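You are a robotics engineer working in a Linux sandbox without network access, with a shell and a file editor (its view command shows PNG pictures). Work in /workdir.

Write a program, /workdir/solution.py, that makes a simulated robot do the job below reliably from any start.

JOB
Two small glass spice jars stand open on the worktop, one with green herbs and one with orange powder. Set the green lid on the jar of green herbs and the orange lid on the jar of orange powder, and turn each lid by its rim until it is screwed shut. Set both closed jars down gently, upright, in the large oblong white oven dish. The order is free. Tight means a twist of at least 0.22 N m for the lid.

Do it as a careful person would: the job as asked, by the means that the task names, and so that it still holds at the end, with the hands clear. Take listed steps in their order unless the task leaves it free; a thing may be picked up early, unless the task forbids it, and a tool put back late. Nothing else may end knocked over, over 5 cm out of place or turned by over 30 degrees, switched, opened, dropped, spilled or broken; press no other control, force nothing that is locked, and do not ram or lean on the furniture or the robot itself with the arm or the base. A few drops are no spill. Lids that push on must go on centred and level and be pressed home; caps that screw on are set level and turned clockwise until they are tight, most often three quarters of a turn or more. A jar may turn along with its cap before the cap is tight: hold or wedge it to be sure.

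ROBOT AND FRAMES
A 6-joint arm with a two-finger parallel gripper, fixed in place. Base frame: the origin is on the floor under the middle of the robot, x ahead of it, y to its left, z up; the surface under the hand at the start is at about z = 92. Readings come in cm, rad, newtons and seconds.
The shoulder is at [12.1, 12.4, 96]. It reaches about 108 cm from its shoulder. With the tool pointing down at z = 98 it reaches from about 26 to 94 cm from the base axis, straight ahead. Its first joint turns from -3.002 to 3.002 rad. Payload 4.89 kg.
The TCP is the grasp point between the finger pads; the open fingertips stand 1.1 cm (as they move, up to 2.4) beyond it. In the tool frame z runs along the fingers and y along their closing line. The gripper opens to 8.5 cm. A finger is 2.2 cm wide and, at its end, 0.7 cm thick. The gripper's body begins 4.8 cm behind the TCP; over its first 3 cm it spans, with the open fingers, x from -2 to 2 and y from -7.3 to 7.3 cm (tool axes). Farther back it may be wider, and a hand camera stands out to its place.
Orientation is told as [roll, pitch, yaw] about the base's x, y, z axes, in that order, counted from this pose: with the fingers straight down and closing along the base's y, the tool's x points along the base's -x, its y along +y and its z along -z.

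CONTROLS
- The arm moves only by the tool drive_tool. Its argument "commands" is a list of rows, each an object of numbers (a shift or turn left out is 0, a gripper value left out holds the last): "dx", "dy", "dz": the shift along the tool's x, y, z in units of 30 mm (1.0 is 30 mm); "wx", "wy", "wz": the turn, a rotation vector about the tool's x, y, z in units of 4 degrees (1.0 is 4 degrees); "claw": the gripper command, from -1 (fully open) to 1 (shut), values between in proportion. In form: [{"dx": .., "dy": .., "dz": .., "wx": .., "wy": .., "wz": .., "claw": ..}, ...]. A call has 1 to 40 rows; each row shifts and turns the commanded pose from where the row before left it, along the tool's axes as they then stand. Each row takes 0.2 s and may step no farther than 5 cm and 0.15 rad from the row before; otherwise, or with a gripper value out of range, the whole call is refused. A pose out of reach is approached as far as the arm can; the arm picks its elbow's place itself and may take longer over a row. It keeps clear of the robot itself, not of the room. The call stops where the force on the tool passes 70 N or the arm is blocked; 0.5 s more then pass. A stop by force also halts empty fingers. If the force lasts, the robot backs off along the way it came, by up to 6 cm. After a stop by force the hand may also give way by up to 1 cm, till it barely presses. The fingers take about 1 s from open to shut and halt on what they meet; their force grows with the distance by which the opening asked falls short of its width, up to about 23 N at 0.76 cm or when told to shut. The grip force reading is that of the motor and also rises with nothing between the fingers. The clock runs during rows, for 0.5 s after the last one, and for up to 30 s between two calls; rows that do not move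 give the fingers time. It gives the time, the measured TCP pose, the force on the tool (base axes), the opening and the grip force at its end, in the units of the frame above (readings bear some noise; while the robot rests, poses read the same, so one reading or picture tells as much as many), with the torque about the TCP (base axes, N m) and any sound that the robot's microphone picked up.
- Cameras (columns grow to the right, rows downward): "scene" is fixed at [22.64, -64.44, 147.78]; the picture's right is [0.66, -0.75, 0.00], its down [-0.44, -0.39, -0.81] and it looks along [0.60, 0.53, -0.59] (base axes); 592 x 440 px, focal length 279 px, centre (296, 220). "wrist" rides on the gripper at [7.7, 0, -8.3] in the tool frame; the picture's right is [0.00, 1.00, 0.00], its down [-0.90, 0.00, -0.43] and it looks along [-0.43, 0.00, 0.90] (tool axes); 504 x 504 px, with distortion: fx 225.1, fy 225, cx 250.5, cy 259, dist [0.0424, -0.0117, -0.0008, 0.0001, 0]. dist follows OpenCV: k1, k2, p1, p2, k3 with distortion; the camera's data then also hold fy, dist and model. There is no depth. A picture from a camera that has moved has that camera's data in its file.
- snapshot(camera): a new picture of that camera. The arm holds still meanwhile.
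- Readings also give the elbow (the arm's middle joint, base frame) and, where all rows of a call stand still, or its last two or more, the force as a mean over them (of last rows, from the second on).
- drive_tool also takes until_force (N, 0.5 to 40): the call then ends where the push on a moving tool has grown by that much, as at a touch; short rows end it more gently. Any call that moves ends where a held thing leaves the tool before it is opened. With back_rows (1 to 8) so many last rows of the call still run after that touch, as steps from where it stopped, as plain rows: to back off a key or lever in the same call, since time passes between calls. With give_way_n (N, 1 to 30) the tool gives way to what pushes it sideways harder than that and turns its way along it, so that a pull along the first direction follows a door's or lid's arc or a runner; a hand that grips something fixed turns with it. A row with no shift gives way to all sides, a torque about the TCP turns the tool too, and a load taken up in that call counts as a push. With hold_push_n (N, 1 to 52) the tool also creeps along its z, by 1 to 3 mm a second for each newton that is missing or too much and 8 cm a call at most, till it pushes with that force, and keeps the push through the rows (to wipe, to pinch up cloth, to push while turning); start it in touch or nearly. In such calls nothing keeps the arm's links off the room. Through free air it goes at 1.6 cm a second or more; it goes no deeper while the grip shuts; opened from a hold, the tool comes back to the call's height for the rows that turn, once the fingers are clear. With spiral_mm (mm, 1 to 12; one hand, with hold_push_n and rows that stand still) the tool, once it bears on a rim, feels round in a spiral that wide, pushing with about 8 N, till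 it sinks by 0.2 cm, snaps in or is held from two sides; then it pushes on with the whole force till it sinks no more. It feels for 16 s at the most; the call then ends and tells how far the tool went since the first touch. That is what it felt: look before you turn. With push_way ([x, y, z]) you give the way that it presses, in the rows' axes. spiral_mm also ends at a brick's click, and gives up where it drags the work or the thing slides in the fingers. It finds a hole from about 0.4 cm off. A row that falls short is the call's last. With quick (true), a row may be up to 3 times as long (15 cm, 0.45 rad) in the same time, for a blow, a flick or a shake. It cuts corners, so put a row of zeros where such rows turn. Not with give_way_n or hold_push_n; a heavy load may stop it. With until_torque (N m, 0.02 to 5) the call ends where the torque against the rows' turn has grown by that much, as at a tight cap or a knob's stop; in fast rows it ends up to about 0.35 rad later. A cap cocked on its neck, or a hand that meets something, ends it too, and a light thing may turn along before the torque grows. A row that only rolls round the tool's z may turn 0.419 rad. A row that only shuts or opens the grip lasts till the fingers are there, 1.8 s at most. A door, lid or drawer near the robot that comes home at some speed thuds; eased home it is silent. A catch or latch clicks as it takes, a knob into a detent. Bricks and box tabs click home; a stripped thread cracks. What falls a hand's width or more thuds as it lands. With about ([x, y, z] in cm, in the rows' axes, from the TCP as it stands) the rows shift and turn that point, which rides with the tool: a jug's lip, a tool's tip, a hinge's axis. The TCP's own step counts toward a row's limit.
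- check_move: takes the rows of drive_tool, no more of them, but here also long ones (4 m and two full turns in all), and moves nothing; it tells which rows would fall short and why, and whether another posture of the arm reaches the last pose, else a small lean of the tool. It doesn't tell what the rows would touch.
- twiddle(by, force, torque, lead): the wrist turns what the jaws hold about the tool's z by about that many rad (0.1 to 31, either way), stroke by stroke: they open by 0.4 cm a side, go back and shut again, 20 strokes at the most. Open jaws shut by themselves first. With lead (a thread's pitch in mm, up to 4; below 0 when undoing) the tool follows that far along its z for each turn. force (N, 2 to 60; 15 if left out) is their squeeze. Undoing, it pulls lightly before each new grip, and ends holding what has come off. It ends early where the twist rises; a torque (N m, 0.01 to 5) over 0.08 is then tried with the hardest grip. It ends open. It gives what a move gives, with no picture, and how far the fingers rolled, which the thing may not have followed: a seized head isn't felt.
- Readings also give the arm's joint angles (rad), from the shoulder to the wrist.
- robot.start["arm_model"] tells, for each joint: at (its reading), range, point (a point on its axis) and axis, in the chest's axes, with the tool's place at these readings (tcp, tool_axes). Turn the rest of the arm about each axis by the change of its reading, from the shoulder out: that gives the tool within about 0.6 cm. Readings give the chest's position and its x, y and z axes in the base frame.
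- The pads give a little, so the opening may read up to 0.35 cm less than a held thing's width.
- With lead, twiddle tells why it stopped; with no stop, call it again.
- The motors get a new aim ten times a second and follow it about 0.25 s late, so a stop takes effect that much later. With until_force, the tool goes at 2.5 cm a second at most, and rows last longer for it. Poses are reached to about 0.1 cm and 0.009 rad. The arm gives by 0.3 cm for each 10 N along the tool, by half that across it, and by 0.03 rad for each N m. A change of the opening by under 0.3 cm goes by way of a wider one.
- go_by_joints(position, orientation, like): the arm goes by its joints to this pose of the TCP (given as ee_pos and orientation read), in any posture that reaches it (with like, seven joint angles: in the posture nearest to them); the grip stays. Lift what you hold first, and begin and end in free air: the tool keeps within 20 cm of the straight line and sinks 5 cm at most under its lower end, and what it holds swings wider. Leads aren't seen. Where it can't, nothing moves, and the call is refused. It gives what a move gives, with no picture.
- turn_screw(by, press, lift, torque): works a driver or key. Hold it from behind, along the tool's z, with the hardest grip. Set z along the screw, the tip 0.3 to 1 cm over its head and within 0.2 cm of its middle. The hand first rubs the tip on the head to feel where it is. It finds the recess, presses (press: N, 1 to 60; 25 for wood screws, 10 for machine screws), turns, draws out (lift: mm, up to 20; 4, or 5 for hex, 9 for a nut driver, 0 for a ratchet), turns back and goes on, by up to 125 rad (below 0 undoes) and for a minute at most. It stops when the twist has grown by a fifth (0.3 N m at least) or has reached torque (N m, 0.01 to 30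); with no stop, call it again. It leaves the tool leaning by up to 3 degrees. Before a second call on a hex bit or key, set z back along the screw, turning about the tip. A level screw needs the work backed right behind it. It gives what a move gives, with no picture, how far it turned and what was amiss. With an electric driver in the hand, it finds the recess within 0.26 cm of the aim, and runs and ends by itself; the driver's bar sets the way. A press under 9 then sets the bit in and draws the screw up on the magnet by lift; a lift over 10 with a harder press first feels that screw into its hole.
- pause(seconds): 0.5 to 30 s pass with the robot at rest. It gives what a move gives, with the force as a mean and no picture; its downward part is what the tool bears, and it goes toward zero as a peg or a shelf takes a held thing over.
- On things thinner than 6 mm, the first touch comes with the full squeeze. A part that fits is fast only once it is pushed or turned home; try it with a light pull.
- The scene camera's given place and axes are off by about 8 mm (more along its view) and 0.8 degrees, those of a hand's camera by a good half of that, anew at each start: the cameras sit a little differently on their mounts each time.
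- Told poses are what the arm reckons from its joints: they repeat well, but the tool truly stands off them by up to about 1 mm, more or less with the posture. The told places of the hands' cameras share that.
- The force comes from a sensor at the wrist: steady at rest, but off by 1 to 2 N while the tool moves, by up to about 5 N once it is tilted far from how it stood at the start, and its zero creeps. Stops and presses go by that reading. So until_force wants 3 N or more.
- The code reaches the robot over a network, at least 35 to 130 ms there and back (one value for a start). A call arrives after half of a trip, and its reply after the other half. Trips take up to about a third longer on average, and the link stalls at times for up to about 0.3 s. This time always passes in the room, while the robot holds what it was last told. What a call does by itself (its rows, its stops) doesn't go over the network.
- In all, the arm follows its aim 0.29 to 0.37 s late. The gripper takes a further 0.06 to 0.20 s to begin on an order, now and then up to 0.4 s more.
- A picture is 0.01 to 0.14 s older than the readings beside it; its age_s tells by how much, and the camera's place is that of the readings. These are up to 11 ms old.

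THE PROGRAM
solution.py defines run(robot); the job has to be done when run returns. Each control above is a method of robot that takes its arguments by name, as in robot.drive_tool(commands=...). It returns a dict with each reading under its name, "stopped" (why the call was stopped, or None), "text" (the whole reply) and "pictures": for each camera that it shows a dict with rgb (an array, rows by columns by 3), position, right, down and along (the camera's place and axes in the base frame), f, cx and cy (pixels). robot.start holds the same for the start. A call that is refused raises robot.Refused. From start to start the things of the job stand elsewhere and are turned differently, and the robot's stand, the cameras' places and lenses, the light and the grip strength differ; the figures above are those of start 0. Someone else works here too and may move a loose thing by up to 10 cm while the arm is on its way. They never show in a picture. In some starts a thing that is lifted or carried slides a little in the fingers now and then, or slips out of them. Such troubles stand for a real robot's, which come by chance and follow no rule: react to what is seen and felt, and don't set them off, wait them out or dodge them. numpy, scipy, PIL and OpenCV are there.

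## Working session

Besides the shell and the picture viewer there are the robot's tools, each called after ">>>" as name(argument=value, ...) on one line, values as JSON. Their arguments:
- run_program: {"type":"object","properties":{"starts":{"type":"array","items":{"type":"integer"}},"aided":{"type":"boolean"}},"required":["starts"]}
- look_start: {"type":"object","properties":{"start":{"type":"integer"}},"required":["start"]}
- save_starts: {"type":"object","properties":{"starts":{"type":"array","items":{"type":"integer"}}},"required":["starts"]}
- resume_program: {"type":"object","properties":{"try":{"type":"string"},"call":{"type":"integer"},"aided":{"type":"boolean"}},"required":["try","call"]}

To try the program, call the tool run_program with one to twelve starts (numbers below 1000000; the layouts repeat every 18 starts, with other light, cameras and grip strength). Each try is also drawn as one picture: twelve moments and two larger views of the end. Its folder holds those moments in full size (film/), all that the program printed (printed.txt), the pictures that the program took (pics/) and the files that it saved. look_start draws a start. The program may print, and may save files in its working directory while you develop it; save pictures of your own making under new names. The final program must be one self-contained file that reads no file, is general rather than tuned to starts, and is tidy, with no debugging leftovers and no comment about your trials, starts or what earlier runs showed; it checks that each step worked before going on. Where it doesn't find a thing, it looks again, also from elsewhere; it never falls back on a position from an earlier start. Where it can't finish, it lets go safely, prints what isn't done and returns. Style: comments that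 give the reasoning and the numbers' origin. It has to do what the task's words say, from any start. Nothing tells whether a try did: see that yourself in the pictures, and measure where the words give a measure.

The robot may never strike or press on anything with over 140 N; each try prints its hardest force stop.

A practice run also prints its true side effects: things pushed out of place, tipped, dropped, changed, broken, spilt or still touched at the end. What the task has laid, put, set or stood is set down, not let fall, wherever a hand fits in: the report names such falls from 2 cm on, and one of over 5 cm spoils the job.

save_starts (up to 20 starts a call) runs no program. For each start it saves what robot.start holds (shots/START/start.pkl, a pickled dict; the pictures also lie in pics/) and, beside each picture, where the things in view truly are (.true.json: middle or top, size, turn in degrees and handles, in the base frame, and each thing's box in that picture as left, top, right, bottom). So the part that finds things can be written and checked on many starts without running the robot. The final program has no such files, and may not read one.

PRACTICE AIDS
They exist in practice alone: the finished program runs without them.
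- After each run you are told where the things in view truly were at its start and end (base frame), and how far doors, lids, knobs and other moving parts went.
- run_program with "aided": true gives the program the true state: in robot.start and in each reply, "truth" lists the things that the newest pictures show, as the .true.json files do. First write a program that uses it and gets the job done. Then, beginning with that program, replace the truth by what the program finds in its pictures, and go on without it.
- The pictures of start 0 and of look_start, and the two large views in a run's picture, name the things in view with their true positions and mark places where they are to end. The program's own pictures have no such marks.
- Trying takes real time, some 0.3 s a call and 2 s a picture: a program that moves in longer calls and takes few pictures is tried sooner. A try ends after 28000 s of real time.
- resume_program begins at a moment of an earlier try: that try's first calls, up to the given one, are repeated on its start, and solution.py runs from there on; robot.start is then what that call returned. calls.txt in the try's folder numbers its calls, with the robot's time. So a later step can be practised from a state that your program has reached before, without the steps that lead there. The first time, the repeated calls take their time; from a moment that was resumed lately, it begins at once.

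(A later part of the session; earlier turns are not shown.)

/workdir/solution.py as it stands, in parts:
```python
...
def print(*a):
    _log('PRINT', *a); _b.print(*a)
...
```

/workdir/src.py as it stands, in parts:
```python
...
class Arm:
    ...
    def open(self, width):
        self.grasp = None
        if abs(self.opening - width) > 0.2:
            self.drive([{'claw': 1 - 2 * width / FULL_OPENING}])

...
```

```bash
cd /workdir && sed -n 800,1180p src.py
```

```text
                break
        if z > start.position[2] + 0.3:
            self.arm.move(first)
        if self.arm.grasp and self.dish.covers(goal.position) and z > goal.position[2] + 0.3:
            # A fall into the dish from the height of its rim is deep, so the hand sinks as soon
            # as there is room and goes the rest of the way low.
            way_back = goal.line_to(first.at(goal.position[2]), 0.5, 0.1)
            roomy = list(itertools.takewhile(lambda p: self.gap(p, obstacles) >= MARGIN, way_back))
            if roomy:
                self.arm.move(roomy[-1].at(z).pulled_in())
                self.arm.approach(goal, via=[roomy[-1]])
                return
        self.arm.move(last)
        if goal.position[2] >= CLOSE_HEIGHT - 0.1 and z > goal.position[2] + 0.3:
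            self.arm.move(goal)
        elif np.linalg.norm(goal.position - last.position) > 0.3:
            self.arm.approach(goal)

    def rise(self, z):
        pose = self.arm.pose
        if pose.position[2] < z:
            self.arm.move(pose.at(z).pulled_in())

    def free_spots(self, near, farthest=72):
        """Places with room for the open hand all round, the nearest first. They lie where the
        arm reaches with ease and off the line on which the dish would be loaded."""
        spots = self.room[np.all(np.round(self.room[:, :2]) % 3 == 0, 1)]     # one in 3 by 3 cm
        away = level_distance(spots, SHOULDER)
        spots = spots[(away > 45) & (away < farthest) & ~self.dish.covers(spots)]
        room = cKDTree(self.obstacles().data[:, :2]).query(spots[:, :2])[0]
        # Each cm that is missing from 9 cm of room counts like 10 cm more of the way.
        return spots[np.argsort(level_distance(spots, near) + 10 * np.maximum(9 - room, 0))[:16]]

    # ---- Looking ---------------------------------------------------------------------------

    def snapshot(self):
        view = View(self.robot.snapshot(camera='wrist')['pictures']['wrist'], self.mount)
        if len(self.room):
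            view.balance(self.room[~self.dish.covers(self.room, 4)])
        pose = self.arm.pose
        self.camera_offset = pose.axes.T @ (view.camera()[0] - pose.position)
        if self.arm.grasp:
            self.gauge(view)
            view.hide(self.arm.grasp.thing.points())
        return view

    def look(self):
        """A new view, with all that has been moved since the last one put right. The dish is
        searched for only if much of its rim should show, and never with something in hand."""
        view, pose = self.snapshot(), self.arm.pose
        for thing in self.loose:
            patch = grid(thing.spot, 1.0, 0.5)
            if (view.sample(view.clear, grid(thing.spot, 3, 1)).min() > 0.99
                    and view.sample(view.mask(thing.tint), patch).mean() < 0.1):
                spot = vote([view], thing.tint, thing.spot, 14, [thing.spot[2]])
                if spot is not None:
                    thing.centre = thing.centre + spot - thing.spot
        contrast, count = rim_contrast([view], self.dish)
        if contrast < 0.45 and count > 30 and not self.arm.grasp:
            self.search_dish()
            self.travel(pose)
        return view

    def gauge(self, view):
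        """Measure how a held lid, or the lid of a held jar, sits in the fingers."""
        grasp, pose = self.arm.grasp, self.arm.pose
        thing = grasp.thing
        if not grasp.firm or (isinstance(thing, Jar) and not thing.lidded):
            return
        # One view tells depth poorly, so the height is kept unless the outline's size speaks
        # against that, as it does from a slide of 0.3 cm on. A slide is most likely straight down.
        slide = np.array([UP, 0.05 * pose.axes[:, 1]])
        for leeway, tolerance in ((LEVEL_WAYS, 0.9), (slide, 1.2), (ANY_WAY, 1.2)):
            spot, _, misfit = fit_lid([view], thing.tint, thing.spot, thing.axis, leeway)
            if misfit < tolerance:
                grasp.offset = grasp.offset + pose.axes.T @ (spot - thing.spot)
                thing.centre = grasp.centre(pose)
                return

    def visit(self, stations):
        """Views from these survey stations."""
        views = []
        for distance, angle, twist in stations:
            place = at_height(SHOULDER + distance * heading(angle), SURVEY_HEIGHT)
            self.travel(Pose(place, angle + twist))
            views.append(self.snapshot())
        return views

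    def survey(self):
        """Correct the camera's mount, find all the things and map what else stands about."""
        self.arm.open(FULL_OPENING)
        views = self.visit(SURVEY)
        calibrate(views, self.mount)
        things = self.jars + [jar.lid for jar in self.jars]
        for more in ([], WIDER_SURVEY):
            views += self.visit(more)
            bare, _ = bare_worktop(views)
            for view in views:
                view.balance(CELLS[bare])
            self.dish = self.dish or find_dish(views)
            for thing in things:
                level = TABLE + thing.height / 2
                spot = vote(views, thing.tint, MAP_MIDDLE, MAP_REACH, [level + thing.mark])
                if spot is not None:
                    thing.centre = at_height(spot, level)
            if self.dish and len(self.loose) == len(things):
                break
        if self.dish is None:
            raise Stuck('the oven dish was not found')
        for view, part in itertools.product(views, self.loose + [self.dish]):
            view.hide(part.points())
        self.clutter, self.room = clutter_and_room(*bare_worktop(views))
        # From one height alone a shift of the camera is hard to tell from a tilt.
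        close = self.look_round(self.free_spots(self.arm.pose.position)[0], CLOSE_HEIGHT)
        calibrate(views[:len(SURVEY)] + close, self.mount)

    def look_round(self, point, z=SEARCH_HEIGHT):
        """Three views of a place from above. Rolling the wrist alone moves the camera by 13 cm,
        enough to tell heights."""
        views, rolls = [], [-2.1, 0.0, 2.1]
        for roll in rolls if self.arm.roll < 0 else rolls[::-1]:
            self.travel(Pose(at_height(point, z), yaw_for_roll(point, roll)).pulled_in())
            views.append(self.snapshot())
        return views

    def search_dish(self):
        """Find the dish anew, from views that show it whole: a part of its rim fits anywhere
        along that side."""
        dish = (find_dish(self.look_round(self.dish.centre))
                or find_dish(self.visit(SURVEY + WIDER_SURVEY)))
        if dish is None:
            raise Stuck('the oven dish was not found')
        self.dish = dish

    def search(self, thing):
        """Find a thing that isn't where it was, and how it stands or lies: first near its last
        place, then all over the worktop."""
        if thing.centre is not None and self.locate(self.look_round(thing.centre), thing):
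            return
        views = self.visit(SURVEY + WIDER_SURVEY)
        spot = vote(views, thing.tint, MAP_MIDDLE, MAP_REACH, TABLE + np.arange(1, 11, 1.5))
        if spot is not None:
            thing.centre = spot
        if spot is None or not self.locate(self.look_round(spot), thing):
            raise Stuck(f'the {thing.name} was not found')

    def locate(self, views, thing):
        """Take a thing's place, height and axis from several views; False if they don't show it."""
        levels = TABLE + np.arange(0.8, 12, 0.8)
        spot = vote(views, thing.tint, thing.centre, 24, levels)
        if spot is None:
            return False
        axis = UP
        if isinstance(thing, Lid):
            guesses = [UP, *heading(np.radians([0, 45, 90, 135]))]
            spot, axis, _ = min((fit_lid(views, thing.tint, spot, guess, ANY_WAY, 0.3)
                                 for guess in guesses), key=lambda fit: fit[2])
            axis = UP if abs(axis[2]) > 0.7 else unit(at_height(axis, 0))
            thing.top_known &= not thing.fallen or spot[2] > TABLE + SEATED - 1
        elif thing.lidded:
            spot, _, _ = fit_lid(views, thing.tint, spot, UP, ANY_WAY, 0.5)
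            rise = (spot[2] - self.ground(spot) - JAR_RADIUS) / (CLOSED - JAR_RADIUS)
            if rise < 0.85:
                body = vote(views, thing.contents, spot, 9, levels)
                if body is None:
                    return False
                rise = rise if rise > 0.15 else 0.0     # its top may rest on the dish's rim
                axis = unit(at_height(spot - body, 0)) * np.sqrt(1 - rise ** 2) + rise * UP
                spot, _, _ = fit_lid(views, thing.tint, spot, axis, ANY_WAY)
        elif spot[2] - self.ground(spot) < 4:
            if vote(views, thing.lid.tint, spot, 7, levels) is None:
                raise Stuck(f'the open {thing.name} has fallen over')
            thing.count_lid(True)       # a seated lid stays on in a fall
            return self.locate(views, thing)
        thing.axis, thing.fallen = axis, False
        thing.centre = spot - thing.mark * axis
        resting = self.ground(thing.centre) + thing.half_extent
        if thing.centre[2] < resting + (1.0 if isinstance(thing, Lid) else 3.0):
            thing.centre = at_height(thing.centre, resting)
        return True

    def vantage(self, point, yaw):
        """A pose, with about this yaw, that has the camera straight above point."""
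        poses = [Pose(at_height(point, CLOSE_HEIGHT), y) for y in [yaw, *all_yaws(point)]]
        poses = [pose.shifted(-at_height(pose.axes @ self.camera_offset, 0)) for pose in poses]
        return min((pose for pose in poses if pose.reachable(np.inf)), key=lambda pose:
                   abs(pose.yaw - yaw) + 5 * max(pose.posture()[0] - SPAN, 0)).pulled_in()

    def pinpoint(self, view, thing):
        """Where one view shows the thing's spot, and whether its outline could be fitted."""
        spot = vote([view], thing.tint, thing.spot, 13, [thing.spot[2]])
        if spot is None:
            return None, False
        if isinstance(thing, Jar) and not thing.lidded:
            bore = fit_bore(view, thing.tint, spot)
            return (spot, False) if bore is None else (bore, True)
        fitted, _, misfit = fit_lid([view], thing.tint, spot, thing.axis, LEVEL_WAYS)
        return (fitted, True) if misfit < 1.5 else (spot, False)

    def find(self, thing, yaw):
        """Measure a thing's place from straight above, where its height doesn't matter."""
        for _ in range(5):
            aim = thing.spot
            self.travel(self.vantage(aim, yaw))
            spot, fitted = self.pinpoint(self.look(), thing)
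            if spot is None:
                self.search(thing)
                continue
            thing.centre = thing.centre + spot - thing.spot
            if level_distance(spot, aim) < (1.0 if fitted else 0.35):
                return
        raise Setback(f'the {thing.name} could not be made out')

    # ---- Picking and putting ---------------------------------------------------------------

    def grasp_pose(self, thing, yaw, lean):
        """The pads' lowest corner stays 0.2 cm above what the thing rests on. A jar is held over
        its middle, low enough for a slide to be harmless."""
        drop = (TIP - PINCH) * np.cos(lean) + PAD_HALF * abs(np.sin(lean)) + 0.2
        # A lid on its edge is held where the pads will clear the worktop once it lies flat.
        along = 0.6 if isinstance(thing, Jar) else drop - LID_HEIGHT / 2
        pinch = thing.centre + along * thing.axis
        pinch[2] = max(pinch[2], thing.centre[2] - thing.half_extent + drop)
        pose = Pose(pinch, yaw, lean)
        return pose.shifted(-PINCH * pose.axes[:, 2])

    @staticmethod
    def above(pose, thing):
        """pose, raised till the fingertips are 1.2 cm over the thing."""
        lowest = TIP * np.cos(pose.lean) + PAD_HALF * abs(np.sin(pose.lean))
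        return pose.at(thing.centre[2] + thing.half_extent + lowest + 1.2)

    def plan_grasp(self, thing):
        """The roomiest grasp in reach. An upright thing is taken from straight above where that
        can be done. Any other is taken with a lean that leaves room to lean as far the other
        way, which turns it by a quarter."""
        yaws = all_yaws(thing.centre)
        if np.sin(thing.tilt) > 0.2:     # the closing line has to cross its axis
            along = np.arctan2(thing.axis[1], thing.axis[0]) + np.pi * np.arange(-2, 3)
            yaws = along[(along > yaws.min() - 0.5) & (along < yaws.max() + 0.5)]
        obstacles, options = self.obstacles([thing]), []
        for yaw in yaws:
            pitch = np.arctan2(thing.axis @ heading(yaw), thing.axis[2])
            wanted = np.array([pitch / 2] if abs(pitch) < 2 else [-np.pi / 4, np.pi / 4])
            for lean in [*wanted, *np.radians([0, -15, 15, -30, 30])]:
                pose = self.grasp_pose(thing, yaw, lean)
                if pose.reachable() and self.above(pose, thing).reachable():
                    gap = self.gap(pose, obstacles, 2 * thing.radius + SPARE)
                    miss = np.min(np.abs(wanted - lean))
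                    options.append((-min(gap, 2.5) + 3 * max(0.3 - gap, 0) + 2 * (miss > 0.01)
                                    + miss + 0.08 * abs(yaw - self.arm.pose.yaw), pose))
        if not options:
            raise Stuck(f'the {thing.name} is out of reach')
        return min(options, key=lambda option: option[0])[1]

    def pick(self, thing):
        """Lift a thing a little; True if a jar's weight came along."""
        self.arm.open(2 * thing.radius + SPARE)
        for _ in range(3):
            self.find(thing, self.plan_grasp(thing).yaw)
            pose, found = self.plan_grasp(thing), thing.spot
            self.travel(self.above(pose, thing))
            if thing.tilt > 0.3:    # from here a lying jar may hide its own lid
                break
            # A last look: it may have been moved meanwhile. Seen askew, the contents of an open
            # jar seem up to 2 cm off.
            spot, fitted = self.pinpoint(self.look(), thing)
            if spot is not None and level_distance(spot, found) < (0.7 if fitted else 2.2):
                break
        else:
            raise Setback(f'the {thing.name} does not stay where it was seen')
        thing.centre = found - thing.mark * thing.axis      # the look from above is the truer one
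        self.arm.approach(pose)
        empty = self.arm.weigh(pose)
        self.arm.grip(thing.radius)
        held = self.arm.pose
        pitch = np.arctan2(thing.axis @ heading(pose.yaw), thing.axis[2])
        offset = held.axes.T @ (thing.centre - held.position) * [1, 0, 1]   # the pads centre it
        self.arm.grasp = Grasp(thing, offset, wrap(pitch - pose.lean))
        heavy = self.arm.bears_jar(pose.shifted(MARGIN * UP), empty, isinstance(thing, Jar))
        if isinstance(thing, Jar) and not heavy:    # it has stayed on its foot
            self.arm.mistrust()
        return heavy

    def plan_put(self, spots):
        """A pose that rests the held thing on one of the spots, the earlier the better, and as
        near to upright as the tool's lean allows."""
        grasp, obstacles, options = self.arm.grasp, self.obstacles(), []
        pitch = next(p for p in (0, np.pi / 2, -np.pi / 2, np.pi)
                     if abs(wrap(p - grasp.tilt)) <= MAX_LEAN)
        thing = grasp.thing
        level = thing.radius if abs(np.sin(pitch)) > 0.5 else thing.height / 2
        for rank, spot in enumerate(spots):
            blocked = sum(max(6 - level_distance(spot, place), 0) for place in self.blocked)
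            for yaw in all_yaws(spot):
                pose = grasp.pose(at_height(spot, self.ground(spot) + level), yaw, pitch)
                # What isn't upright yet needs room for the leaning hand that will turn it.
                poses = [pose, replace(pose, lean=np.sign(pitch) * np.pi / 4)] if pitch else [pose]
                if all(p.reachable() and p.at(CLOSE_HEIGHT).reachable() for p in poses):
                    gap = min(self.gap(p, obstacles, 2 * thing.radius + SPARE) for p in poses)
                    options.append((-min(gap, 2.5) + 3 * max(0.3 - gap, 0) + 0.1 * rank + blocked
                                    + 0.2 * abs(yaw - self.arm.pose.yaw), pose))
        if not options:
            raise Setback(f'there is no place in reach for the {thing.name}')
        return min(options, key=lambda option: option[0])[1]

    def put(self, spots):
        """Set the held thing down on one of the spots, and take the hand off it."""
        thing, pose = self.arm.grasp.thing, self.plan_put(spots)
        try:
            self.travel(pose.shifted(HOVER * UP))
        except Setback:
            if self.arm.grasp:
                self.blocked.append(pose.position)
            raise
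        self.lower(pose.shifted(-(1.0 + DEEP_SLIDE) * UP))
        if isinstance(thing, Jar) and self.round_lid(thing):    # it has slid down that far
            self.loosen(thing)
        self.arm.open(2 * thing.radius + SPARE)
        thing.settle()
        thing.centre = at_height(thing.centre, self.ground(thing.centre) + thing.half_extent)
        self.arm.move(self.above(replace(pose, position=self.arm.pose.position), thing), 1.5)

    def lower(self, lowest):
        """Lower what is held till it rests. A second touch at the same height shows that the
        first was no jolt of the sensor."""
        touches = [np.inf]
        while len(touches) < 5 and (len(touches) < 3 or touches[-2] - touches[-1] > 0.15):
            if not self.arm.feel(lowest):
                raise Setback(f'the {self.arm.grasp.thing.name} found nothing to stand on')
            touches.append(self.arm.pose.position[2])

    def fetch(self, thing):
        """Bring a thing to a free place well within reach."""
        self.pick(thing)
        self.put(self.free_spots(thing.centre, 72 if thing.tilt < 0.3 else 64))

    def feel_for_top(self, lid):
        """Tell which side of a flat lid is up: shut fingers sink into one that lies open."""
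        self.find(lid, self.arm.pose.yaw)
        pose = self.plan_grasp(lid)
        pose = pose.shifted(at_height(lid.centre - pose.position - TIP * pose.axes[:, 2], 0))
        self.arm.open(0.0)
        self.travel(self.above(pose, lid))
        covered = self.arm.feel(self.above(pose, lid).shifted(-(1.2 + LID_HEIGHT / 2) * UP))
        self.arm.move(self.above(pose, lid))
        lid.axis, lid.top_known = UP if covered else -UP, True

    def roll_aside(self, jar):
        """Roll a lying jar toward its roomier side, by drawing the fingertips across its top.
        False if no room is to be gained that way."""
        obstacles = self.obstacles([jar])
        across = np.arctan2(jar.axis[1], jar.axis[0]) + np.pi * np.arange(-2.5, 3)
        room = obstacles.query(jar.centre + 2 * heading(across))[0]
        away, top = heading(across[room.argmax()]), jar.centre + (JAR_RADIUS + TIP) * UP
        # The pads begin as far over on the wall's side as they fit.
        starts = [(lead, Pose(top - lead * away, yaw)) for lead in (0.8, 0.4, 0.0, -0.4, -0.8)
                  for yaw in across]
        starts = [(lead, pose) for lead, pose in starts if pose.at(CLOSE_HEIGHT).reachable()]
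        if not starts or room.max() < obstacles.query(jar.centre)[0] + 0.5:
            return False
        lead, pose = max(starts, key=lambda start: min(self.gap(start[1], obstacles, ROLLING), 0.2))
        self.arm.open(ROLLING)
        self.travel(pose.shifted(HOVER * UP))
        self.arm.feel(pose.shifted(-1.0 * UP))
        # The jar goes half as far as the pads, and is left just behind them. The arm gives 0.2 cm
        # for a push of 7 N.
        pressed = self.arm.pose.shifted(-0.2 * UP)
        self.arm.move(pressed.shifted(2 * (lead + PAD_HALF + 0.4) * away), 0.3, via=[pressed])
        self.rise(CLOSE_HEIGHT)
        return True

    def make_room(self, jar):
        """See to it that the fingers fit beside a lying jar: roll it off a wall, and take the
        other jar away if that is near enough to be in the hand's way."""
        for _ in range(6):
            if self.gap(self.plan_grasp(jar), self.obstacles([jar]), 2 * JAR_RADIUS + SPARE) > 0:
                return
            if not self.roll_aside(jar):
                near = [other for other in self.jars if other is not jar and other in self.loose
                        and not other.fallen and level_distance(other.centre, jar.centre) < 10]
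```

```bash
cd /workdir && sed -n 1180,1545p src.py
```

```text
                        and not other.fallen and level_distance(other.centre, jar.centre) < 10]
                if not near:
                    return
                self.fetch(near[0])
            self.search(jar)

    def set_upright(self, thing):
        """Turn a thing that has fallen back on its foot, a quarter turn at a time."""
        for _ in range(6):
            if thing.fallen or thing.centre is None:
                self.search(thing)
            if isinstance(thing, Lid) and not thing.top_known and np.sin(thing.tilt) < 0.3:
                self.feel_for_top(thing)
            if thing.tilt < 0.3:
                return
            if isinstance(thing, Jar) and abs(thing.axis[2]) < 0.1:
                self.make_room(thing)
            self.fetch(thing)
        raise Setback(f'the {thing.name} could not be set upright')

    # ---- Closing a jar ---------------------------------------------------------------------

    def lid_pose(self, point, yaw, level=CLOSED):
        """The upright hand round the lid of a jar at point, with the fingertips 0.3 cm short of
        the lid's lower edge and so well clear of the jar's shoulder."""
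        return Pose(at_height(point, self.ground(point) + level - LID_HEIGHT / 2 + 0.3 + TIP), yaw)

    def sunk(self, jar):
        """How far the hand is below its proper place round the jar's lid."""
        return self.lid_pose(jar.centre, 0, jar.lid_level).position[2] - self.arm.pose.position[2]

    def round_lid(self, jar):
        """Whether the jar's lid is between the fingers."""
        return (jar.lidded and level_distance(jar.centre, self.arm.pose.position) < 1.5
                and -1 < self.sunk(jar) < 2)

    def workable(self, point, jar):
        """Whether the hand can press and turn all round over a jar that stands at point."""
        obstacles = self.obstacles([jar, jar.lid])
        poses = [self.lid_pose(point, yaw) for yaw in all_yaws(point)[::2]]
        return poses[0].reachable(WORK_SPAN) and all(
            self.gap(pose, obstacles, REGRIP_OPENING) > 0.5 for pose in poses)

    def seat(self, jar):
        """Set the held lid on the jar. If it stops on the glass rim, it is lifted and tried a
        little to the side, since pushing it across would tip the jar. A lid that sits right
        catches, so that a light pull lifts the jar."""
        for tries in (HOPS[:7], HOPS[:7], HOPS, HOPS):
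            yaw = yaw_for_roll(jar.centre, WOUND_BACK)
            self.find(jar, yaw)
            if not self.workable(jar.centre, jar):
                raise Setback(f'the {jar.name} has been moved to where it cannot be closed')
            seated = at_height(jar.centre, self.ground(jar.centre) + SEATED)
            hover = self.arm.grasp.pose(seated + 3.0 * UP, yaw)
            self.travel(hover)
            lid_alone = self.arm.weigh(hover)
            for hop in tries:
                over = self.arm.grasp.pose(seated + hop + 1.7 * UP, yaw)
                self.arm.move(over, 0.5)
                touched = self.arm.feel(over.shifted(-2.6 * UP))
                off_rim = jar.lid.centre[2] - seated[2] - RIM_STEP
                # The height alone would mislead if the lid has slid in the fingers.
                dropped_on = touched and off_rim < -RIM_STEP / 2
                if self.arm.bears_jar(self.arm.pose.shifted(0.6 * UP), lid_alone, dropped_on):
                    jar.turned = 0.0
                    return
                if not touched or abs(off_rim) > 0.2:   # it has slid, and is gauged anew
                    self.arm.slid(off_rim if touched else 0.0)
                    break
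            self.rise(CLOSE_HEIGHT)
        jar.lid.top_known = False
        raise Setback(f'the {jar.lid.name} does not go on')

    def grip_lid(self, jar, yaw):
        """Take the lid on its jar by the rim, be the hand round it already or elsewhere."""
        if self.round_lid(jar):
            self.loosen(jar)
            pose = self.lid_pose(jar.centre, yaw, jar.lid_level)
            self.arm.move(pose)
        else:
            self.arm.open(2 * LID_RADIUS + SPARE)
            self.find(jar, yaw)
            if jar.tilt > 0.3:
                raise Setback(f'the {jar.name} has fallen over')
            pose = self.lid_pose(jar.centre, yaw, jar.lid_level)
            self.travel(self.above(pose, jar))
            self.arm.approach(pose)
        self.arm.grip(LID_RADIUS)
        if self.arm.opening > 2 * LID_RADIUS + 0.1:     # it leans; once lifted, the pads right it
            self.arm.move(pose.shifted(0.8 * UP), 0.3)
            self.arm.feel(pose.shifted(-1.0 * UP))

    def loosen(self, jar):
        """Open the fingers round the lid on a jar. A lid whose top edge lies at the middle of the
        pads may cling to one of them and drag the jar over, so the pads are first slid past
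        there under a lighter grip. Any push is eased, lest the jar be flicked away."""
        if abs(self.arm.opening - 2 * LID_RADIUS) < 0.2 and CLING[0] < self.sunk(jar) < CLING[1]:
            self.arm.open(self.arm.opening - 0.4)       # this leaves about half of the force
            for _ in range(5):
                if self.sunk(jar) < CLING[1]:
                    self.arm.drive([{}] * 4, hold_push_n=min(1.4 * self.arm.squeeze + 7, MAX_PUSH))
        if self.arm.reading['ft_force'][2] > TOUCH:
            self.arm.drive([{}] * 4, hold_push_n=2)
        self.arm.open(max(self.arm.opening, REGRIP_OPENING))

    def press_and_turn(self, jar, push, degrees, rows, torque=None, shove=np.zeros(3)):
        """Push on the gripped lid, with a level shift of shove, and turn it clockwise by degrees
        a row. True if it took this torque, which ends the turn."""
        shift = complex(*(self.arm.pose.axes.T @ shove / 3)[:2])     # along the tool's x and y
        self.arm.drive([{'dx': shift.real / 4, 'dy': shift.imag / 4}] * 4, hold_push_n=push)
        # The shove fades as the jar rolls along the dish. Slow rows may shift, and keep it up.
        creep = (degrees < 8) * shift / 6 * np.exp(-1j * np.radians(degrees) * np.arange(rows))
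        turn = [{'wz': degrees / 4, 'dx': step.real, 'dy': step.imag} for step in creep.tolist()]
        # The stop counts from the twist that the stroke before has left.
        left = np.clip(self.arm.twist, 0, 0.08)
        stop = {'until_torque': float(torque - left)} if torque else {}
        took = self.arm.drive(turn, hold_push_n=push, **stop)
        jar.centre = at_height(self.arm.pose.position, jar.centre[2])
        return took

    def run_down(self, jar):
        """Turn the seated lid till it bites. A push of 20 N holds the jar against 0.14 N m."""
        for _ in range(3):
            self.grip_lid(jar, yaw_for_roll(jar.centre, WOUND_BACK))
            roll = self.arm.roll
            rows = int(np.degrees(ROLL_LIMIT - roll) / 14)
            bites = self.press_and_turn(jar, 20, 14, rows, 0.12)
            jar.turned += self.arm.roll - roll
            if bites and jar.turned > np.pi:    # a stop within half a turn is only a jolt
                jar.closed = True
                return
        raise Setback(f'the {jar.lid.name} does not screw down')

    def stroke(self, jar, inward, share, degrees, rows, torque=None):
        """A stroke on the closed lid, under a push of this share of the grip force. The pads
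        creep down the lid meanwhile, and are set back before they come to rest on the glass.
        A braced jar is shoved inward first, till the dish has given way as far as it may.
        True if the lid took the proving torque, as the stroke went or at its end."""
        start = jar.centre
        if self.sunk(jar) > 0.35 or self.arm.roll + np.radians(degrees * rows) > ROLL_LIMIT:
            self.grip_lid(jar, yaw_for_roll(jar.centre, -1.8))
        took = self.press_and_turn(jar, min(share * self.arm.squeeze, MAX_PUSH), degrees, rows,
                                   torque, SHOVE * inward * (jar.shoved < DISH_SHIFT))
        jar.shoved += (jar.centre - start) @ inward
        return (took or self.arm.twist > PROOF) and self.sunk(jar) < 1.0

    def tighten(self, jar, strokes, proving, inward=np.zeros(3)):
        """Work the gripped lid with these strokes, and try the proving one if need be."""
        for stroke in strokes:
            jar.tight |= self.stroke(jar, inward, *stroke)
        jar.tight = jar.tight or any(self.stroke(jar, inward, *proving, PROOF) for _ in range(2))

    def tighten_fully(self, jar, inward=np.zeros(3)):
        """Each round of strokes gains a little more. A weak grip makes up to three in any case,
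        and up to five while the lid hasn't been felt to take the torque."""
        needed = min((STRONG_GRIP - self.arm.squeeze) / 4, 3)
        for rounds in range(1, 6):
            self.tighten(jar, BRACED_STROKES, BRACED_PROVING_STROKE, inward)
            if jar.tight and rounds >= needed:
                return

    def brace_spots(self, jar):
        """Places beside the dish's long sides, the best first. Near the middle of a side the
        dish resists most and doesn't turn."""
        options = []
        for u, side in itertools.product((0, -2, 2, -4, 4, -7, 7), (-1, 1)):
            spot = self.dish.world([u, side * (DISH_HALF[1] + JAR_RADIUS + 1.5)], TABLE)
            if level_distance(self.room, spot).min() < 1.5 and self.workable(spot, jar):
                room = self.obstacles([jar, self.dish]).query(spot + UP)[0]
                options.append((abs(u) + 0.1 * level_distance(spot, jar.centre)
                                + 5 * max(6 - room, 0), spot))
        return [spot for _, spot in sorted(options, key=lambda option: option[0])]

    def nudge(self, jar, shift):
        """Move a closed jar by its lid, just over the worktop; True if it met something."""
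        self.grip_lid(jar, yaw_for_roll(jar.centre, WOUND_BACK))
        lifted = self.arm.pose.shifted(0.3 * UP)
        self.arm.move(lifted, 0.3)
        touched = self.arm.feel(lifted.shifted(shift))
        self.arm.feel(self.arm.pose.shifted(-1.0 * UP))
        jar.centre = at_height(self.arm.pose.position, jar.centre[2])
        return touched

    def brace(self, jar):
        """Tighten with the jar pressed against the outside of the dish's rim. The dish slides at
        about 7 N, and the friction of that much adds some 0.05 N m to what holds the jar."""
        self.carry_to_dish(jar, lambda: self.brace_spots(jar))
        inward = -np.sign(self.dish.local(jar.centre)[1]) * heading(self.dish.angle + np.pi / 2)
        if not self.nudge(jar, 3 * inward):
            raise Setback('the dish is not where it was seen')
        self.tighten_fully(jar, inward)
        self.nudge(jar, -inward)    # rubbing on the rim, it could not be weighed when it is lifted

    def cap(self, jar):
        """Bring the jar to where it can be closed, and set its lid on it."""
        lid = jar.lid
        self.set_upright(lid)
        on_top = lid.centre[2] > jar.centre[2]      # it may sit right there, or askew
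        if not on_top and not self.workable(jar.centre, jar):
            self.fetch(jar)
        if not self.pick(lid) or not on_top:
            if on_top or abs(self.arm.grasp.tilt) > 0.1:    # it isn't square in the fingers
                self.put(self.free_spots(lid.centre))
                self.pick(lid)
            self.seat(jar)
        self.lower(self.arm.pose.shifted(-3.0 * UP))
        jar.centre = at_height(lid.centre, jar.centre[2])
        jar.count_lid(True)
        self.loosen(jar)

    # ---- Into the dish ---------------------------------------------------------------------

    def stowed(self, jar):
        return (jar.placed and not jar.fallen and jar.tilt < 0.3
                and self.dish.covers(jar.centre, -JAR_RADIUS))

    def dish_spots(self):
        """Places on the dish's floor, well off its walls; 10 cm apart leaves room for the hand.
        The end away from the other jar comes first, so that neither is lifted over the other."""
        places = np.array([(5, 0), (-5, 0), (8, 0), (-8, 0), (0, 0),
                           *itertools.product((-8, -4, 0, 4, 8), (-3.5, 3.5))])
        other = sum(self.dish.local(jar.centre)[0] for jar in self.jars if jar in self.loose)
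        return self.dish.world(-places if other > 0 else places, DISH_FLOOR)

    def before_rim(self, goal):
        """The last free pose on the way to goal that has the held jar beside the dish, and high
        enough to pass the rim."""
        goal = goal.shifted((DISH_RIM + HOVER - self.ground(goal.position)) * UP)
        start, obstacles = self.arm.pose.at(goal.position[2]), self.obstacles()
        return next((pose for pose in start.line_to(goal, 1.0, 0.15)[::-1]
                     if not self.dish.covers(pose.position, JAR_RADIUS + 1)
                     and self.gap(pose, obstacles) >= MARGIN / 2), start).pulled_in()

    def carry_to_dish(self, jar, spots):
        """Put the jar on one of spots(), which go with the dish, wherever that is by then."""
        self.pick(jar)
        for _ in range(0 if self.dish.covers(jar.centre) else 2):
            self.travel(self.before_rim(self.plan_put(spots())))
            # A dish that is 8 cm off along the side in view still scores 0.6.
            if rim_contrast([self.look()], self.dish)[0] > 0.6:
                break
            self.put(self.free_spots(jar.centre))
            self.search_dish()
            self.pick(jar)
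        self.put(spots())

    # ---- All together ----------------------------------------------------------------------

    def free_hand(self):
        """Set down what is still held, get clear and open."""
        if self.arm.grasp:
            thing = self.arm.grasp.thing
            self.rise(self.arm.pose.position[2] + MARGIN)
            self.put(self.free_spots(thing.centre))
        if self.arm.opening < 0.1:      # opened here, they might sweep over what they have missed
            self.rise(CLOSE_HEIGHT)
        for jar in filter(self.round_lid, self.jars):
            self.loosen(jar)
        self.arm.open(max(self.arm.opening, 2 * JAR_RADIUS + SPARE))
        self.rise(CLOSE_HEIGHT)

    def take_stock(self, jar):
        """See afresh how a jar and its lid stand or lie. A lid that isn't screwed down yet may
        be on the jar or off it."""
        if not jar.closed:
            if jar.lidded:
                jar.count_lid(False)
            self.search(jar.lid)
            if jar.lid.centre[2] > TABLE + SEATED - 2:      # then the jar stands under it
                jar.centre = at_height(jar.lid.centre, self.ground(jar.lid.centre) + JAR_HEIGHT / 2)
                jar.axis, jar.fallen = UP, False
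                return
        self.search(jar)

    def advance(self, jar):
        """Do what is left to do for this jar."""
        jar.placed = False
        self.set_upright(jar)
        if not jar.lidded:
            self.cap(jar)
        if not jar.closed:
            self.run_down(jar)
            self.tighten(jar, BRISK_STROKES, PROVING_STROKE)
            jar.tightened = jar.tight and self.arm.squeeze > STRONG_GRIP
            self.free_hand()
        if not jar.tightened:
            if self.brace_spots(jar):
                self.brace(jar)
            else:
                self.grip_lid(jar, yaw_for_roll(jar.centre, WOUND_BACK))
                self.tighten_fully(jar)
            jar.tightened = True
            self.free_hand()
            self.search_dish()      # it gives way a little to a braced jar
        self.carry_to_dish(jar, self.dish_spots)
        jar.placed = True

    def attend(self, jar):
        """Work on a jar till it is in the dish; False if that can't be done."""
        for attempt in range(15):
            try:
                self.free_hand()
                if attempt:
                    self.take_stock(jar)
                self.advance(jar)
                return True
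            except Setback as setback:
                print(f'Trying again: {setback}.')
            except Stuck as reason:
                print(f'Giving up on the {jar.name}: {reason}.')
                break
        return False

    def inspect(self, jars):
        """See afresh where the dish is and how the jars stand."""
        self.arm.open(FULL_OPENING)
        views = self.look_round(self.dish.centre)
        self.dish = find_dish(views) or self.dish
        for jar in jars:
            jar.fallen = not self.locate(views, jar)

    def do(self):
        self.survey()
        # The nearer jar goes first, which clears the way to the other.
        jars = sorted(self.jars, key=lambda jar: np.inf if jar.centre is None
                      else level_distance(jar.centre, SHOULDER))
        for _ in range(3):
            jars = [jar for jar in jars if self.stowed(jar) or self.attend(jar)]
            self.free_hand()
            self.inspect(jars)
            if all(self.stowed(jar) for jar in jars):
                break

    def retire(self):
        """Leave the hand empty, open and well above everything. What finds no free place is
        let go on whatever bears it."""
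        for last_resort in (False, False, True, True):
            try:
                if last_resort and self.arm.grasp:
                    self.lower(self.arm.pose.at(TABLE))
                    self.arm.open(FULL_OPENING)
                self.free_hand()
                self.rise(SEARCH_HEIGHT)
                return
            except Setback as setback:
                print(f'While clearing the hand: {setback}.')

    def report(self):
        for jar in self.jars:
            missing = [step for step, done in (
                ('its lid is not screwed on', jar.closed),
                (f'its lid was not felt to take {TIGHT} N m', jar.tight),
                ('it does not stand in the dish', self.dish and self.stowed(jar))) if not done]
            print(f"The {jar.name} is {'NOT DONE: ' + '; '.join(missing) if missing else 'done'}.")


def run(robot):
    job = Job(robot)
    try:
        job.do()
    except (Setback, Stuck) as trouble:
        print(f'Stopping: {trouble}.')
    job.retire()
    job.report()
```

```bash
cd /workdir && cp src.py solution.py && python3 -c "import ast,sys; ast.parse(open('solution.py').read()); print('ok')" && grep -n "open(\|pickle\|truth\|import " solution.py | grep -v "arm.open\|def open"
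```

```text
ok
10:import itertools
11:from dataclasses import dataclass, field, replace
13:import cv2
14:import numpy as np
15:from scipy import ndimage
16:from scipy.optimize import least_squares, minimize
17:from scipy.spatial import cKDTree
18:from scipy.spatial.transform import Rotation
```

>>> run_program(starts=[408,409,410,411,412,413,414,415,416,417,418,419])

```text
start 408: the program ran to its end; ended at 932 s after 540 calls; force stops 0; side effects: none; picture: runs/088_start408/film.png
truly, at the start (base frame, cm): spice jar middle [79.6, -16.7, 97.0], turned -41.0 degrees; spice jar middle [65.3, -9.9, 97.0], turned 177.0 degrees; oven dish middle [63.9, -49.1, 95.0], turned 109.0 degrees; lid middle [75.7, 6.4, 92.9], turned -45.0 degrees
truly, at the end (base frame, cm): spice jar middle [61.8, -44.3, 97.6], turned -82.0 degrees; spice jar middle [65.7, -53.7, 97.6], turned -158.0 degrees; oven dish middle [63.9, -49.1, 95.0], turned 112.0 degrees; lid middle [65.7, -53.7, 102.1], turned -5.0 degrees; lid middle [61.8, -44.3, 102.1], turned -47.0 degrees; sweet pepper tuna can ring pull middle [91.6, -60.3, 100.4], turned to -0.0 degrees (shut 0.0, open 95.0); sweet pepper tuna can lid middle [92.4, -60.6, 100.2], turned -51.0 degrees; ring-pull sweet pepper tuna can middle [92.4, -60.6, 98.4], turned -51.0 degrees; ring-pull hot pepper tuna can middle [92.5, -60.7, 94.1], turned -47.0 degrees; unsalted corn tuna can ring pull middle [98.0, -64.5, 96.1], turned to -0.0 degrees (shut 0.0, open 95.0); unsalted corn tuna can lid middle [98.8, -64.8, 95.9], turned -49.0 degrees
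truly, parts that move: sweet pepper tuna can ring pull turns from 0 (shut) to 95 (open) degrees: -0 at the start, -0 to -0 on the way, -0 at the end; unsalted corn tuna can ring pull turns from 0 (shut) to 95 (open) degrees: -0 at the start, -0 to -0 on the way, -0 at the end
The jar of orange powder is done.
The jar of green herbs is done.

start 409: the program ran to its end; ended at 861 s after 529 calls; force stops 0; side effects: none; picture: runs/088_start409/film.png
truly, at the start (base frame, cm): spice jar middle [84.7, -34.0, 97.0], turned 24.0 degrees; spice jar middle [76.6, -16.3, 97.0], turned 33.0 degrees; oven dish middle [53.2, -54.7, 95.0], turned -95.0 degrees
truly, at the end (base frame, cm): spice jar middle [51.5, -49.2, 97.6], turned -107.0 degrees; spice jar middle [51.1, -59.0, 97.6], turned 7.0 degrees; oven dish middle [51.3, -54.1, 95.0], turned -93.0 degrees; lid middle [51.5, -49.2, 102.1], turned -137.0 degrees; lid middle [51.1, -59.0, 102.1], turned -65.0 degrees; ring-pull sweet pepper tuna can middle [85.4, -67.7, 98.4], turned -51.0 degrees; ring-pull hot pepper tuna can middle [85.4, -67.8, 94.1], turned -47.0 degrees
The jar of orange powder is done.
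The jar of green herbs is done.

start 410: the program ran to its end; ended at 1861 s after 1099 calls; force stops 0; side effects: none; picture: runs/088_start410/film.png
truly, at the start (base frame, cm): spice jar middle [85.0, -22.3, 97.0], turned -150.0 degrees; spice jar middle [72.1, -8.5, 97.0], turned 64.0 degrees; oven dish middle [64.2, -43.8, 95.0], turned -80.0 degrees
truly, at the end (base frame, cm): spice jar middle [59.8, -38.8, 97.6], turned 5.0 degrees; spice jar middle [62.2, -48.5, 97.6], turned -15.0 degrees; oven dish middle [60.9, -43.5, 95.0], turned -76.0 degrees; lid middle [62.2, -48.5, 102.1], turned -95.0 degrees; lid middle [59.8, -38.8, 102.1], turned 139.0 degrees; sweet pepper tuna can ring pull middle [84.5, -60.3, 100.4], turned to -0.0 degrees (shut 0.0, open 95.0); sweet pepper tuna can lid middle [85.4, -60.6, 100.2], turned -51.0 degrees; ring-pull sweet pepper tuna can middle [85.4, -60.6, 98.4], turned -51.0 degrees; ring-pull hot pepper tuna can middle [85.4, -60.7, 94.1], turned -47.0 degrees; unsalted corn tuna can lid middle [91.8, -64.8, 95.9], turned -49.0 degrees; measuring jug middle [98.4, -33.2, 98.3], turned -51.0 degrees; ring-pull unsalted corn tuna can middle [91.8, -64.8, 94.1], turned -49.0 degrees
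truly, parts that move: sweet pepper tuna can ring pull turns from 0 (shut) to 95 (open) degrees: -0 at the start, -0 to -0 on the way, -0 at the end
Trying again: the orange lid does not go on.
The jar of orange powder is NOT DONE: its lid was not felt to take 0.22 N m.
The jar of green herbs is NOT DONE: its lid was not felt to take 0.22 N m.

start 411: the program ran to its end; ended at 393 s after 234 calls; force stops 0; side effects: none; picture: runs/088_start411/film.png
truly, at the start (base frame, cm): spice jar middle [84.8, -26.2, 97.0], turned 125.0 degrees; spice jar middle [74.1, -22.6, 97.0], turned 90.0 degrees; oven dish middle [57.5, -47.0, 95.0], turned 5.0 degrees
truly, at the end (base frame, cm): spice jar middle [62.5, -46.6, 97.6], turned -125.0 degrees; spice jar middle [52.5, -47.5, 97.6], turned -141.0 degrees; oven dish middle [57.5, -47.0, 95.0], turned 5.0 degrees; lid middle [52.5, -47.5, 102.1], turned 91.0 degrees; lid middle [62.5, -46.6, 102.1], turned 63.0 degrees; ring-pull hot pepper tuna can middle [85.4, -67.8, 94.1], turned -47.0 degrees
truly, parts that move: sweet pepper tuna can ring pull turns from 0 (shut) to 95 (open) degrees: -0 at the start, -0 to -0 on the way, -0 at the end
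The jar of orange powder is done.
The jar of green herbs is done.

start 412: the program ran to its end; ended at 464 s after 277 calls; force stops 0; side effects: none; picture: runs/088_start412/film.png
truly, at the start (base frame, cm): spice jar middle [91.5, -21.6, 97.0], turned 110.0 degrees; spice jar middle [75.2, -17.3, 97.0], turned -129.0 degrees; oven dish middle [54.4, -38.4, 95.0], turned -54.0 degrees; lid middle [72.1, 2.9, 92.9], turned -45.0 degrees
truly, at the end (base frame, cm): spice jar middle [57.2, -42.3, 97.6], turned -148.0 degrees; spice jar middle [51.4, -34.3, 97.6], turned -8.0 degrees; oven dish middle [54.4, -38.4, 95.0], turned -54.0 degrees; lid middle [57.2, -42.3, 102.1], turned 176.0 degrees; lid middle [51.4, -34.3, 102.1], turned 85.0 degrees
truly, parts that move: sweet pepper tuna can ring pull turns from 0 (shut) to 95 (open) degrees: -0 at the start, -0 to -0 on the way, -0 at the end; cutlery drawer slides from 0 (shut) to 400 (open) mm: 0 at the start, 0 to 0 on the way, 0 at the end
The jar of orange powder is done.
The jar of green herbs is done.

start 413: the program ran to its end; ended at 762 s after 427 calls; force stops 0; side effects: none; picture: runs/088_start413/film.png
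truly, at the start (base frame, cm): spice jar middle [82.0, -20.0, 97.0], turned -179.0 degrees; spice jar middle [77.6, -11.6, 97.0], turned 99.0 degrees; oven dish middle [54.2, -44.8, 95.0], turned -88.0 degrees
truly, at the end (base frame, cm): spice jar middle [50.4, -39.2, 97.6], turned -116.0 degrees; spice jar middle [51.6, -49.2, 97.6], turned -150.0 degrees; oven dish middle [51.1, -44.1, 95.0], turned -84.0 degrees; lid middle [50.4, -39.2, 102.1], turned 55.0 degrees; lid middle [51.6, -49.2, 102.1], turned 77.0 degrees; ring-pull sweet pepper tuna can middle [88.9, -57.1, 98.4], turned -51.0 degrees
truly, parts that move: sweet pepper tuna can ring pull turns from 0 (shut) to 95 (open) degrees: -0 at the start, -0 to -0 on the way, -0 at the end
The jar of orange powder is done.
The jar of green herbs is done.

start 414: the program ran to its end; ended at 400 s after 237 calls; force stops 0; side effects: none; picture: runs/088_start414/film.png
truly, at the start (base frame, cm): spice jar middle [81.4, -14.1, 97.0], turned -74.0 degrees; spice jar middle [75.0, -2.4, 97.0], turned -159.0 degrees; oven dish middle [64.3, -43.6, 95.0], turned 147.0 degrees
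truly, at the end (base frame, cm): spice jar middle [60.0, -41.0, 97.6], turned 62.0 degrees; spice jar middle [68.4, -46.4, 97.6], turned 2.0 degrees; oven dish middle [64.3, -43.6, 95.0], turned 147.0 degrees; lid middle [60.0, -41.0, 102.1], turned -144.0 degrees; lid middle [68.4, -46.4, 102.1], turned 122.0 degrees; sweet pepper tuna can lid middle [92.4, -60.7, 100.2], turned -51.0 degrees; ring-pull sweet pepper tuna can middle [92.4, -60.7, 98.4], turned -51.0 degrees; ring-pull hot pepper tuna can middle [92.4, -60.7, 94.1], turned -47.0 degrees
truly, parts that move: sweet pepper tuna can ring pull turns from 0 (shut) to 95 (open) degrees: -0 at the start, -0 to -0 on the way, -0 at the end
The jar of orange powder is done.
The jar of green herbs is done.

start 415: the program ran to its end; ended at 1005 s after 574 calls; force stops 0; side effects: none; picture: runs/088_start415/film.png
truly, at the start (base frame, cm): spice jar middle [88.3, -22.8, 97.0], turned 125.0 degrees; spice jar middle [61.7, -10.9, 97.0], turned 20.0 degrees; oven dish middle [49.2, -27.5, 95.0], turned 156.0 degrees; lid middle [72.1, 2.9, 92.9], turned -45.0 degrees
truly, at the end (base frame, cm): spice jar middle [53.1, -30.5, 97.6], turned 36.0 degrees; spice jar middle [43.9, -26.4, 97.6], turned -20.0 degrees; oven dish middle [48.5, -28.2, 95.0], turned 157.0 degrees; lid middle [43.9, -26.4, 102.1], turned -75.0 degrees; lid middle [53.1, -30.5, 102.1], turned -149.0 degrees
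truly, parts that move: sweet pepper tuna can ring pull turns from 0 (shut) to 95 (open) degrees: -0 at the start, -0 to -0 on the way, -0 at the end
Trying again: the jar of green herbs has slid in the fingers.
Trying again: the jar of green herbs slipped out of the fingers.
Trying again: something was in the way.
Trying again: the jar of green herbs slipped out of the fingers.
The jar of orange powder is done.
The jar of green herbs is done.

start 416: the program ran to its end; ended at 439 s after 262 calls; force stops 0; side effects: none; picture: runs/088_start416/film.png
truly, at the start (base frame, cm): spice jar middle [84.5, -17.0, 97.0], turned 89.0 degrees; spice jar middle [56.4, -5.4, 97.0], turned -127.0 degrees; oven dish middle [52.1, -35.4, 95.0], turned -93.0 degrees; lid middle [65.0, 9.9, 92.9], turned -45.0 degrees
truly, at the end (base frame, cm): spice jar middle [52.2, -30.2, 97.6], turned -114.0 degrees; spice jar middle [51.7, -40.4, 97.6], turned 23.0 degrees; oven dish middle [52.1, -35.4, 95.0], turned -93.0 degrees; lid middle [51.7, -40.4, 102.1], turned 115.0 degrees; lid middle [52.2, -30.2, 102.1], turned -65.0 degrees; sweet pepper tuna can lid middle [81.8, -57.1, 100.2], turned -51.0 degrees; ring-pull sweet pepper tuna can middle [81.8, -57.1, 98.4], turned -51.0 degrees; ring-pull hot pepper tuna can middle [81.9, -57.1, 94.1], turned -47.0 degrees
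truly, parts that move: sweet pepper tuna can ring pull turns from 0 (shut) to 95 (open) degrees: -0 at the start, -0 to -0 on the way, -0 at the end; unsalted corn tuna can ring pull turns from 0 (shut) to 95 (open) degrees: -0 at the start, -0 to -0 on the way, -0 at the end; cutlery drawer slides from 0 (shut) to 400 (open) mm: 0 at the start, 0 to 0 on the way, 0 at the end; towel drawer slides from 0 (shut) to 400 (open) mm: 0 at the start, 0 to 0 on the way, 0 at the end
The jar of orange powder is done.
The jar of green herbs is done.

start 417: the program ran to its end; ended at 767 s after 457 calls; force stops 0; side effects: none; picture: runs/088_start417/film.png
truly, at the start (base frame, cm): spice jar middle [91.6, -24.3, 97.0], turned -151.0 degrees; spice jar middle [73.1, -18.5, 97.0], turned -172.0 degrees; oven dish middle [52.2, -51.1, 95.0], turned -1.0 degrees; lid middle [72.1, 2.8, 92.9], turned -45.0 degrees
truly, at the end (base frame, cm): spice jar middle [56.4, -53.4, 97.6], turned -10.0 degrees; spice jar middle [46.6, -53.7, 97.6], turned -139.0 degrees; oven dish middle [51.6, -53.4, 95.0], turned 2.0 degrees; lid middle [56.4, -53.4, 102.1], turned 125.0 degrees; lid middle [46.6, -53.7, 102.1], turned -4.0 degrees; sweet pepper tuna can ring pull middle [88.0, -63.9, 100.4], turned to -0.0 degrees (shut 0.0, open 95.0); sweet pepper tuna can lid middle [88.9, -64.2, 100.2], turned -51.0 degrees; ring-pull sweet pepper tuna can middle [88.9, -64.2, 98.4], turned -51.0 degrees
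truly, parts that move: sweet pepper tuna can ring pull turns from 0 (shut) to 95 (open) degrees: -0 at the start, -0 to -0 on the way, -0 at the end; cutlery drawer slides from 0 (shut) to 400 (open) mm: 0 at the start, 0 to 0 on the way, 0 at the end; unsalted corn tuna can ring pull turns from 0 (shut) to 95 (open) degrees: -0 at the start, -0 to -0 on the way, -0 at the end; towel drawer slides from 0 (shut) to 400 (open) mm: 0 at the start, 0 to 0 on the way, 0 at the end
The jar of orange powder is done.
The jar of green herbs is done.

start 418: the program ran to its end; ended at 861 s after 517 calls; force stops 0; side effects: none; picture: runs/088_start418/film.png
truly, at the start (base frame, cm): spice jar middle [70.4, -18.4, 97.0], turned -140.0 degrees; spice jar middle [68.2, -5.2, 97.0], turned -79.0 degrees; oven dish middle [55.4, -29.9, 95.0], turned -33.0 degrees
truly, at the end (base frame, cm): spice jar middle [59.2, -33.0, 97.6], turned -47.0 degrees; spice jar middle [50.9, -27.6, 97.6], turned -10.0 degrees; oven dish middle [55.1, -30.2, 95.0], turned -33.0 degrees; lid middle [50.9, -27.6, 102.1], turned 37.0 degrees; lid middle [59.2, -33.0, 102.1], turned 36.0 degrees; ring-pull sweet pepper tuna can middle [81.8, -57.1, 98.4], turned -51.0 degrees
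truly, parts that move: sweet pepper tuna can ring pull turns from 0 (shut) to 95 (open) degrees: -0 at the start, -0 to -0 on the way, -0 at the end; unsalted corn tuna can ring pull turns from 0 (shut) to 95 (open) degrees: -0 at the start, -0 to -0 on the way, -0 at the end; cutlery drawer slides from 0 (shut) to 400 (open) mm: 0 at the start, 0 to 0 on the way, 0 at the end; towel drawer slides from 0 (shut) to 400 (open) mm: 0 at the start, 0 to 0 on the way, 0 at the end
The jar of orange powder is done.
The jar of green herbs is done.

start 419: the program ran to its end; ended at 474 s after 279 calls; force stops 0; side effects: none; picture: runs/088_start419/film.png
truly, at the start (base frame, cm): spice jar middle [78.8, -10.1, 97.0], turned -63.0 degrees; spice jar middle [71.1, -3.9, 97.0], turned 119.0 degrees; oven dish middle [50.7, -21.4, 95.0], turned -165.0 degrees; lid middle [72.1, 9.9, 92.9], turned -45.0 degrees
truly, at the end (base frame, cm): spice jar middle [55.5, -20.1, 97.6], turned 89.0 degrees; spice jar middle [45.7, -22.7, 97.6], turned -96.0 degrees; oven dish middle [50.7, -21.4, 95.0], turned -165.0 degrees; lid middle [55.5, -20.1, 102.1], turned 113.0 degrees; lid middle [45.7, -22.7, 102.1], turned 100.0 degrees
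truly, parts that move: sweet pepper tuna can ring pull turns from 0 (shut) to 95 (open) degrees: -0 at the start, -0 to -0 on the way, -0 at the end
Trying again: the jar of orange powder has slid in the fingers.
The jar of orange powder is done.
The jar of green herbs is done.
```

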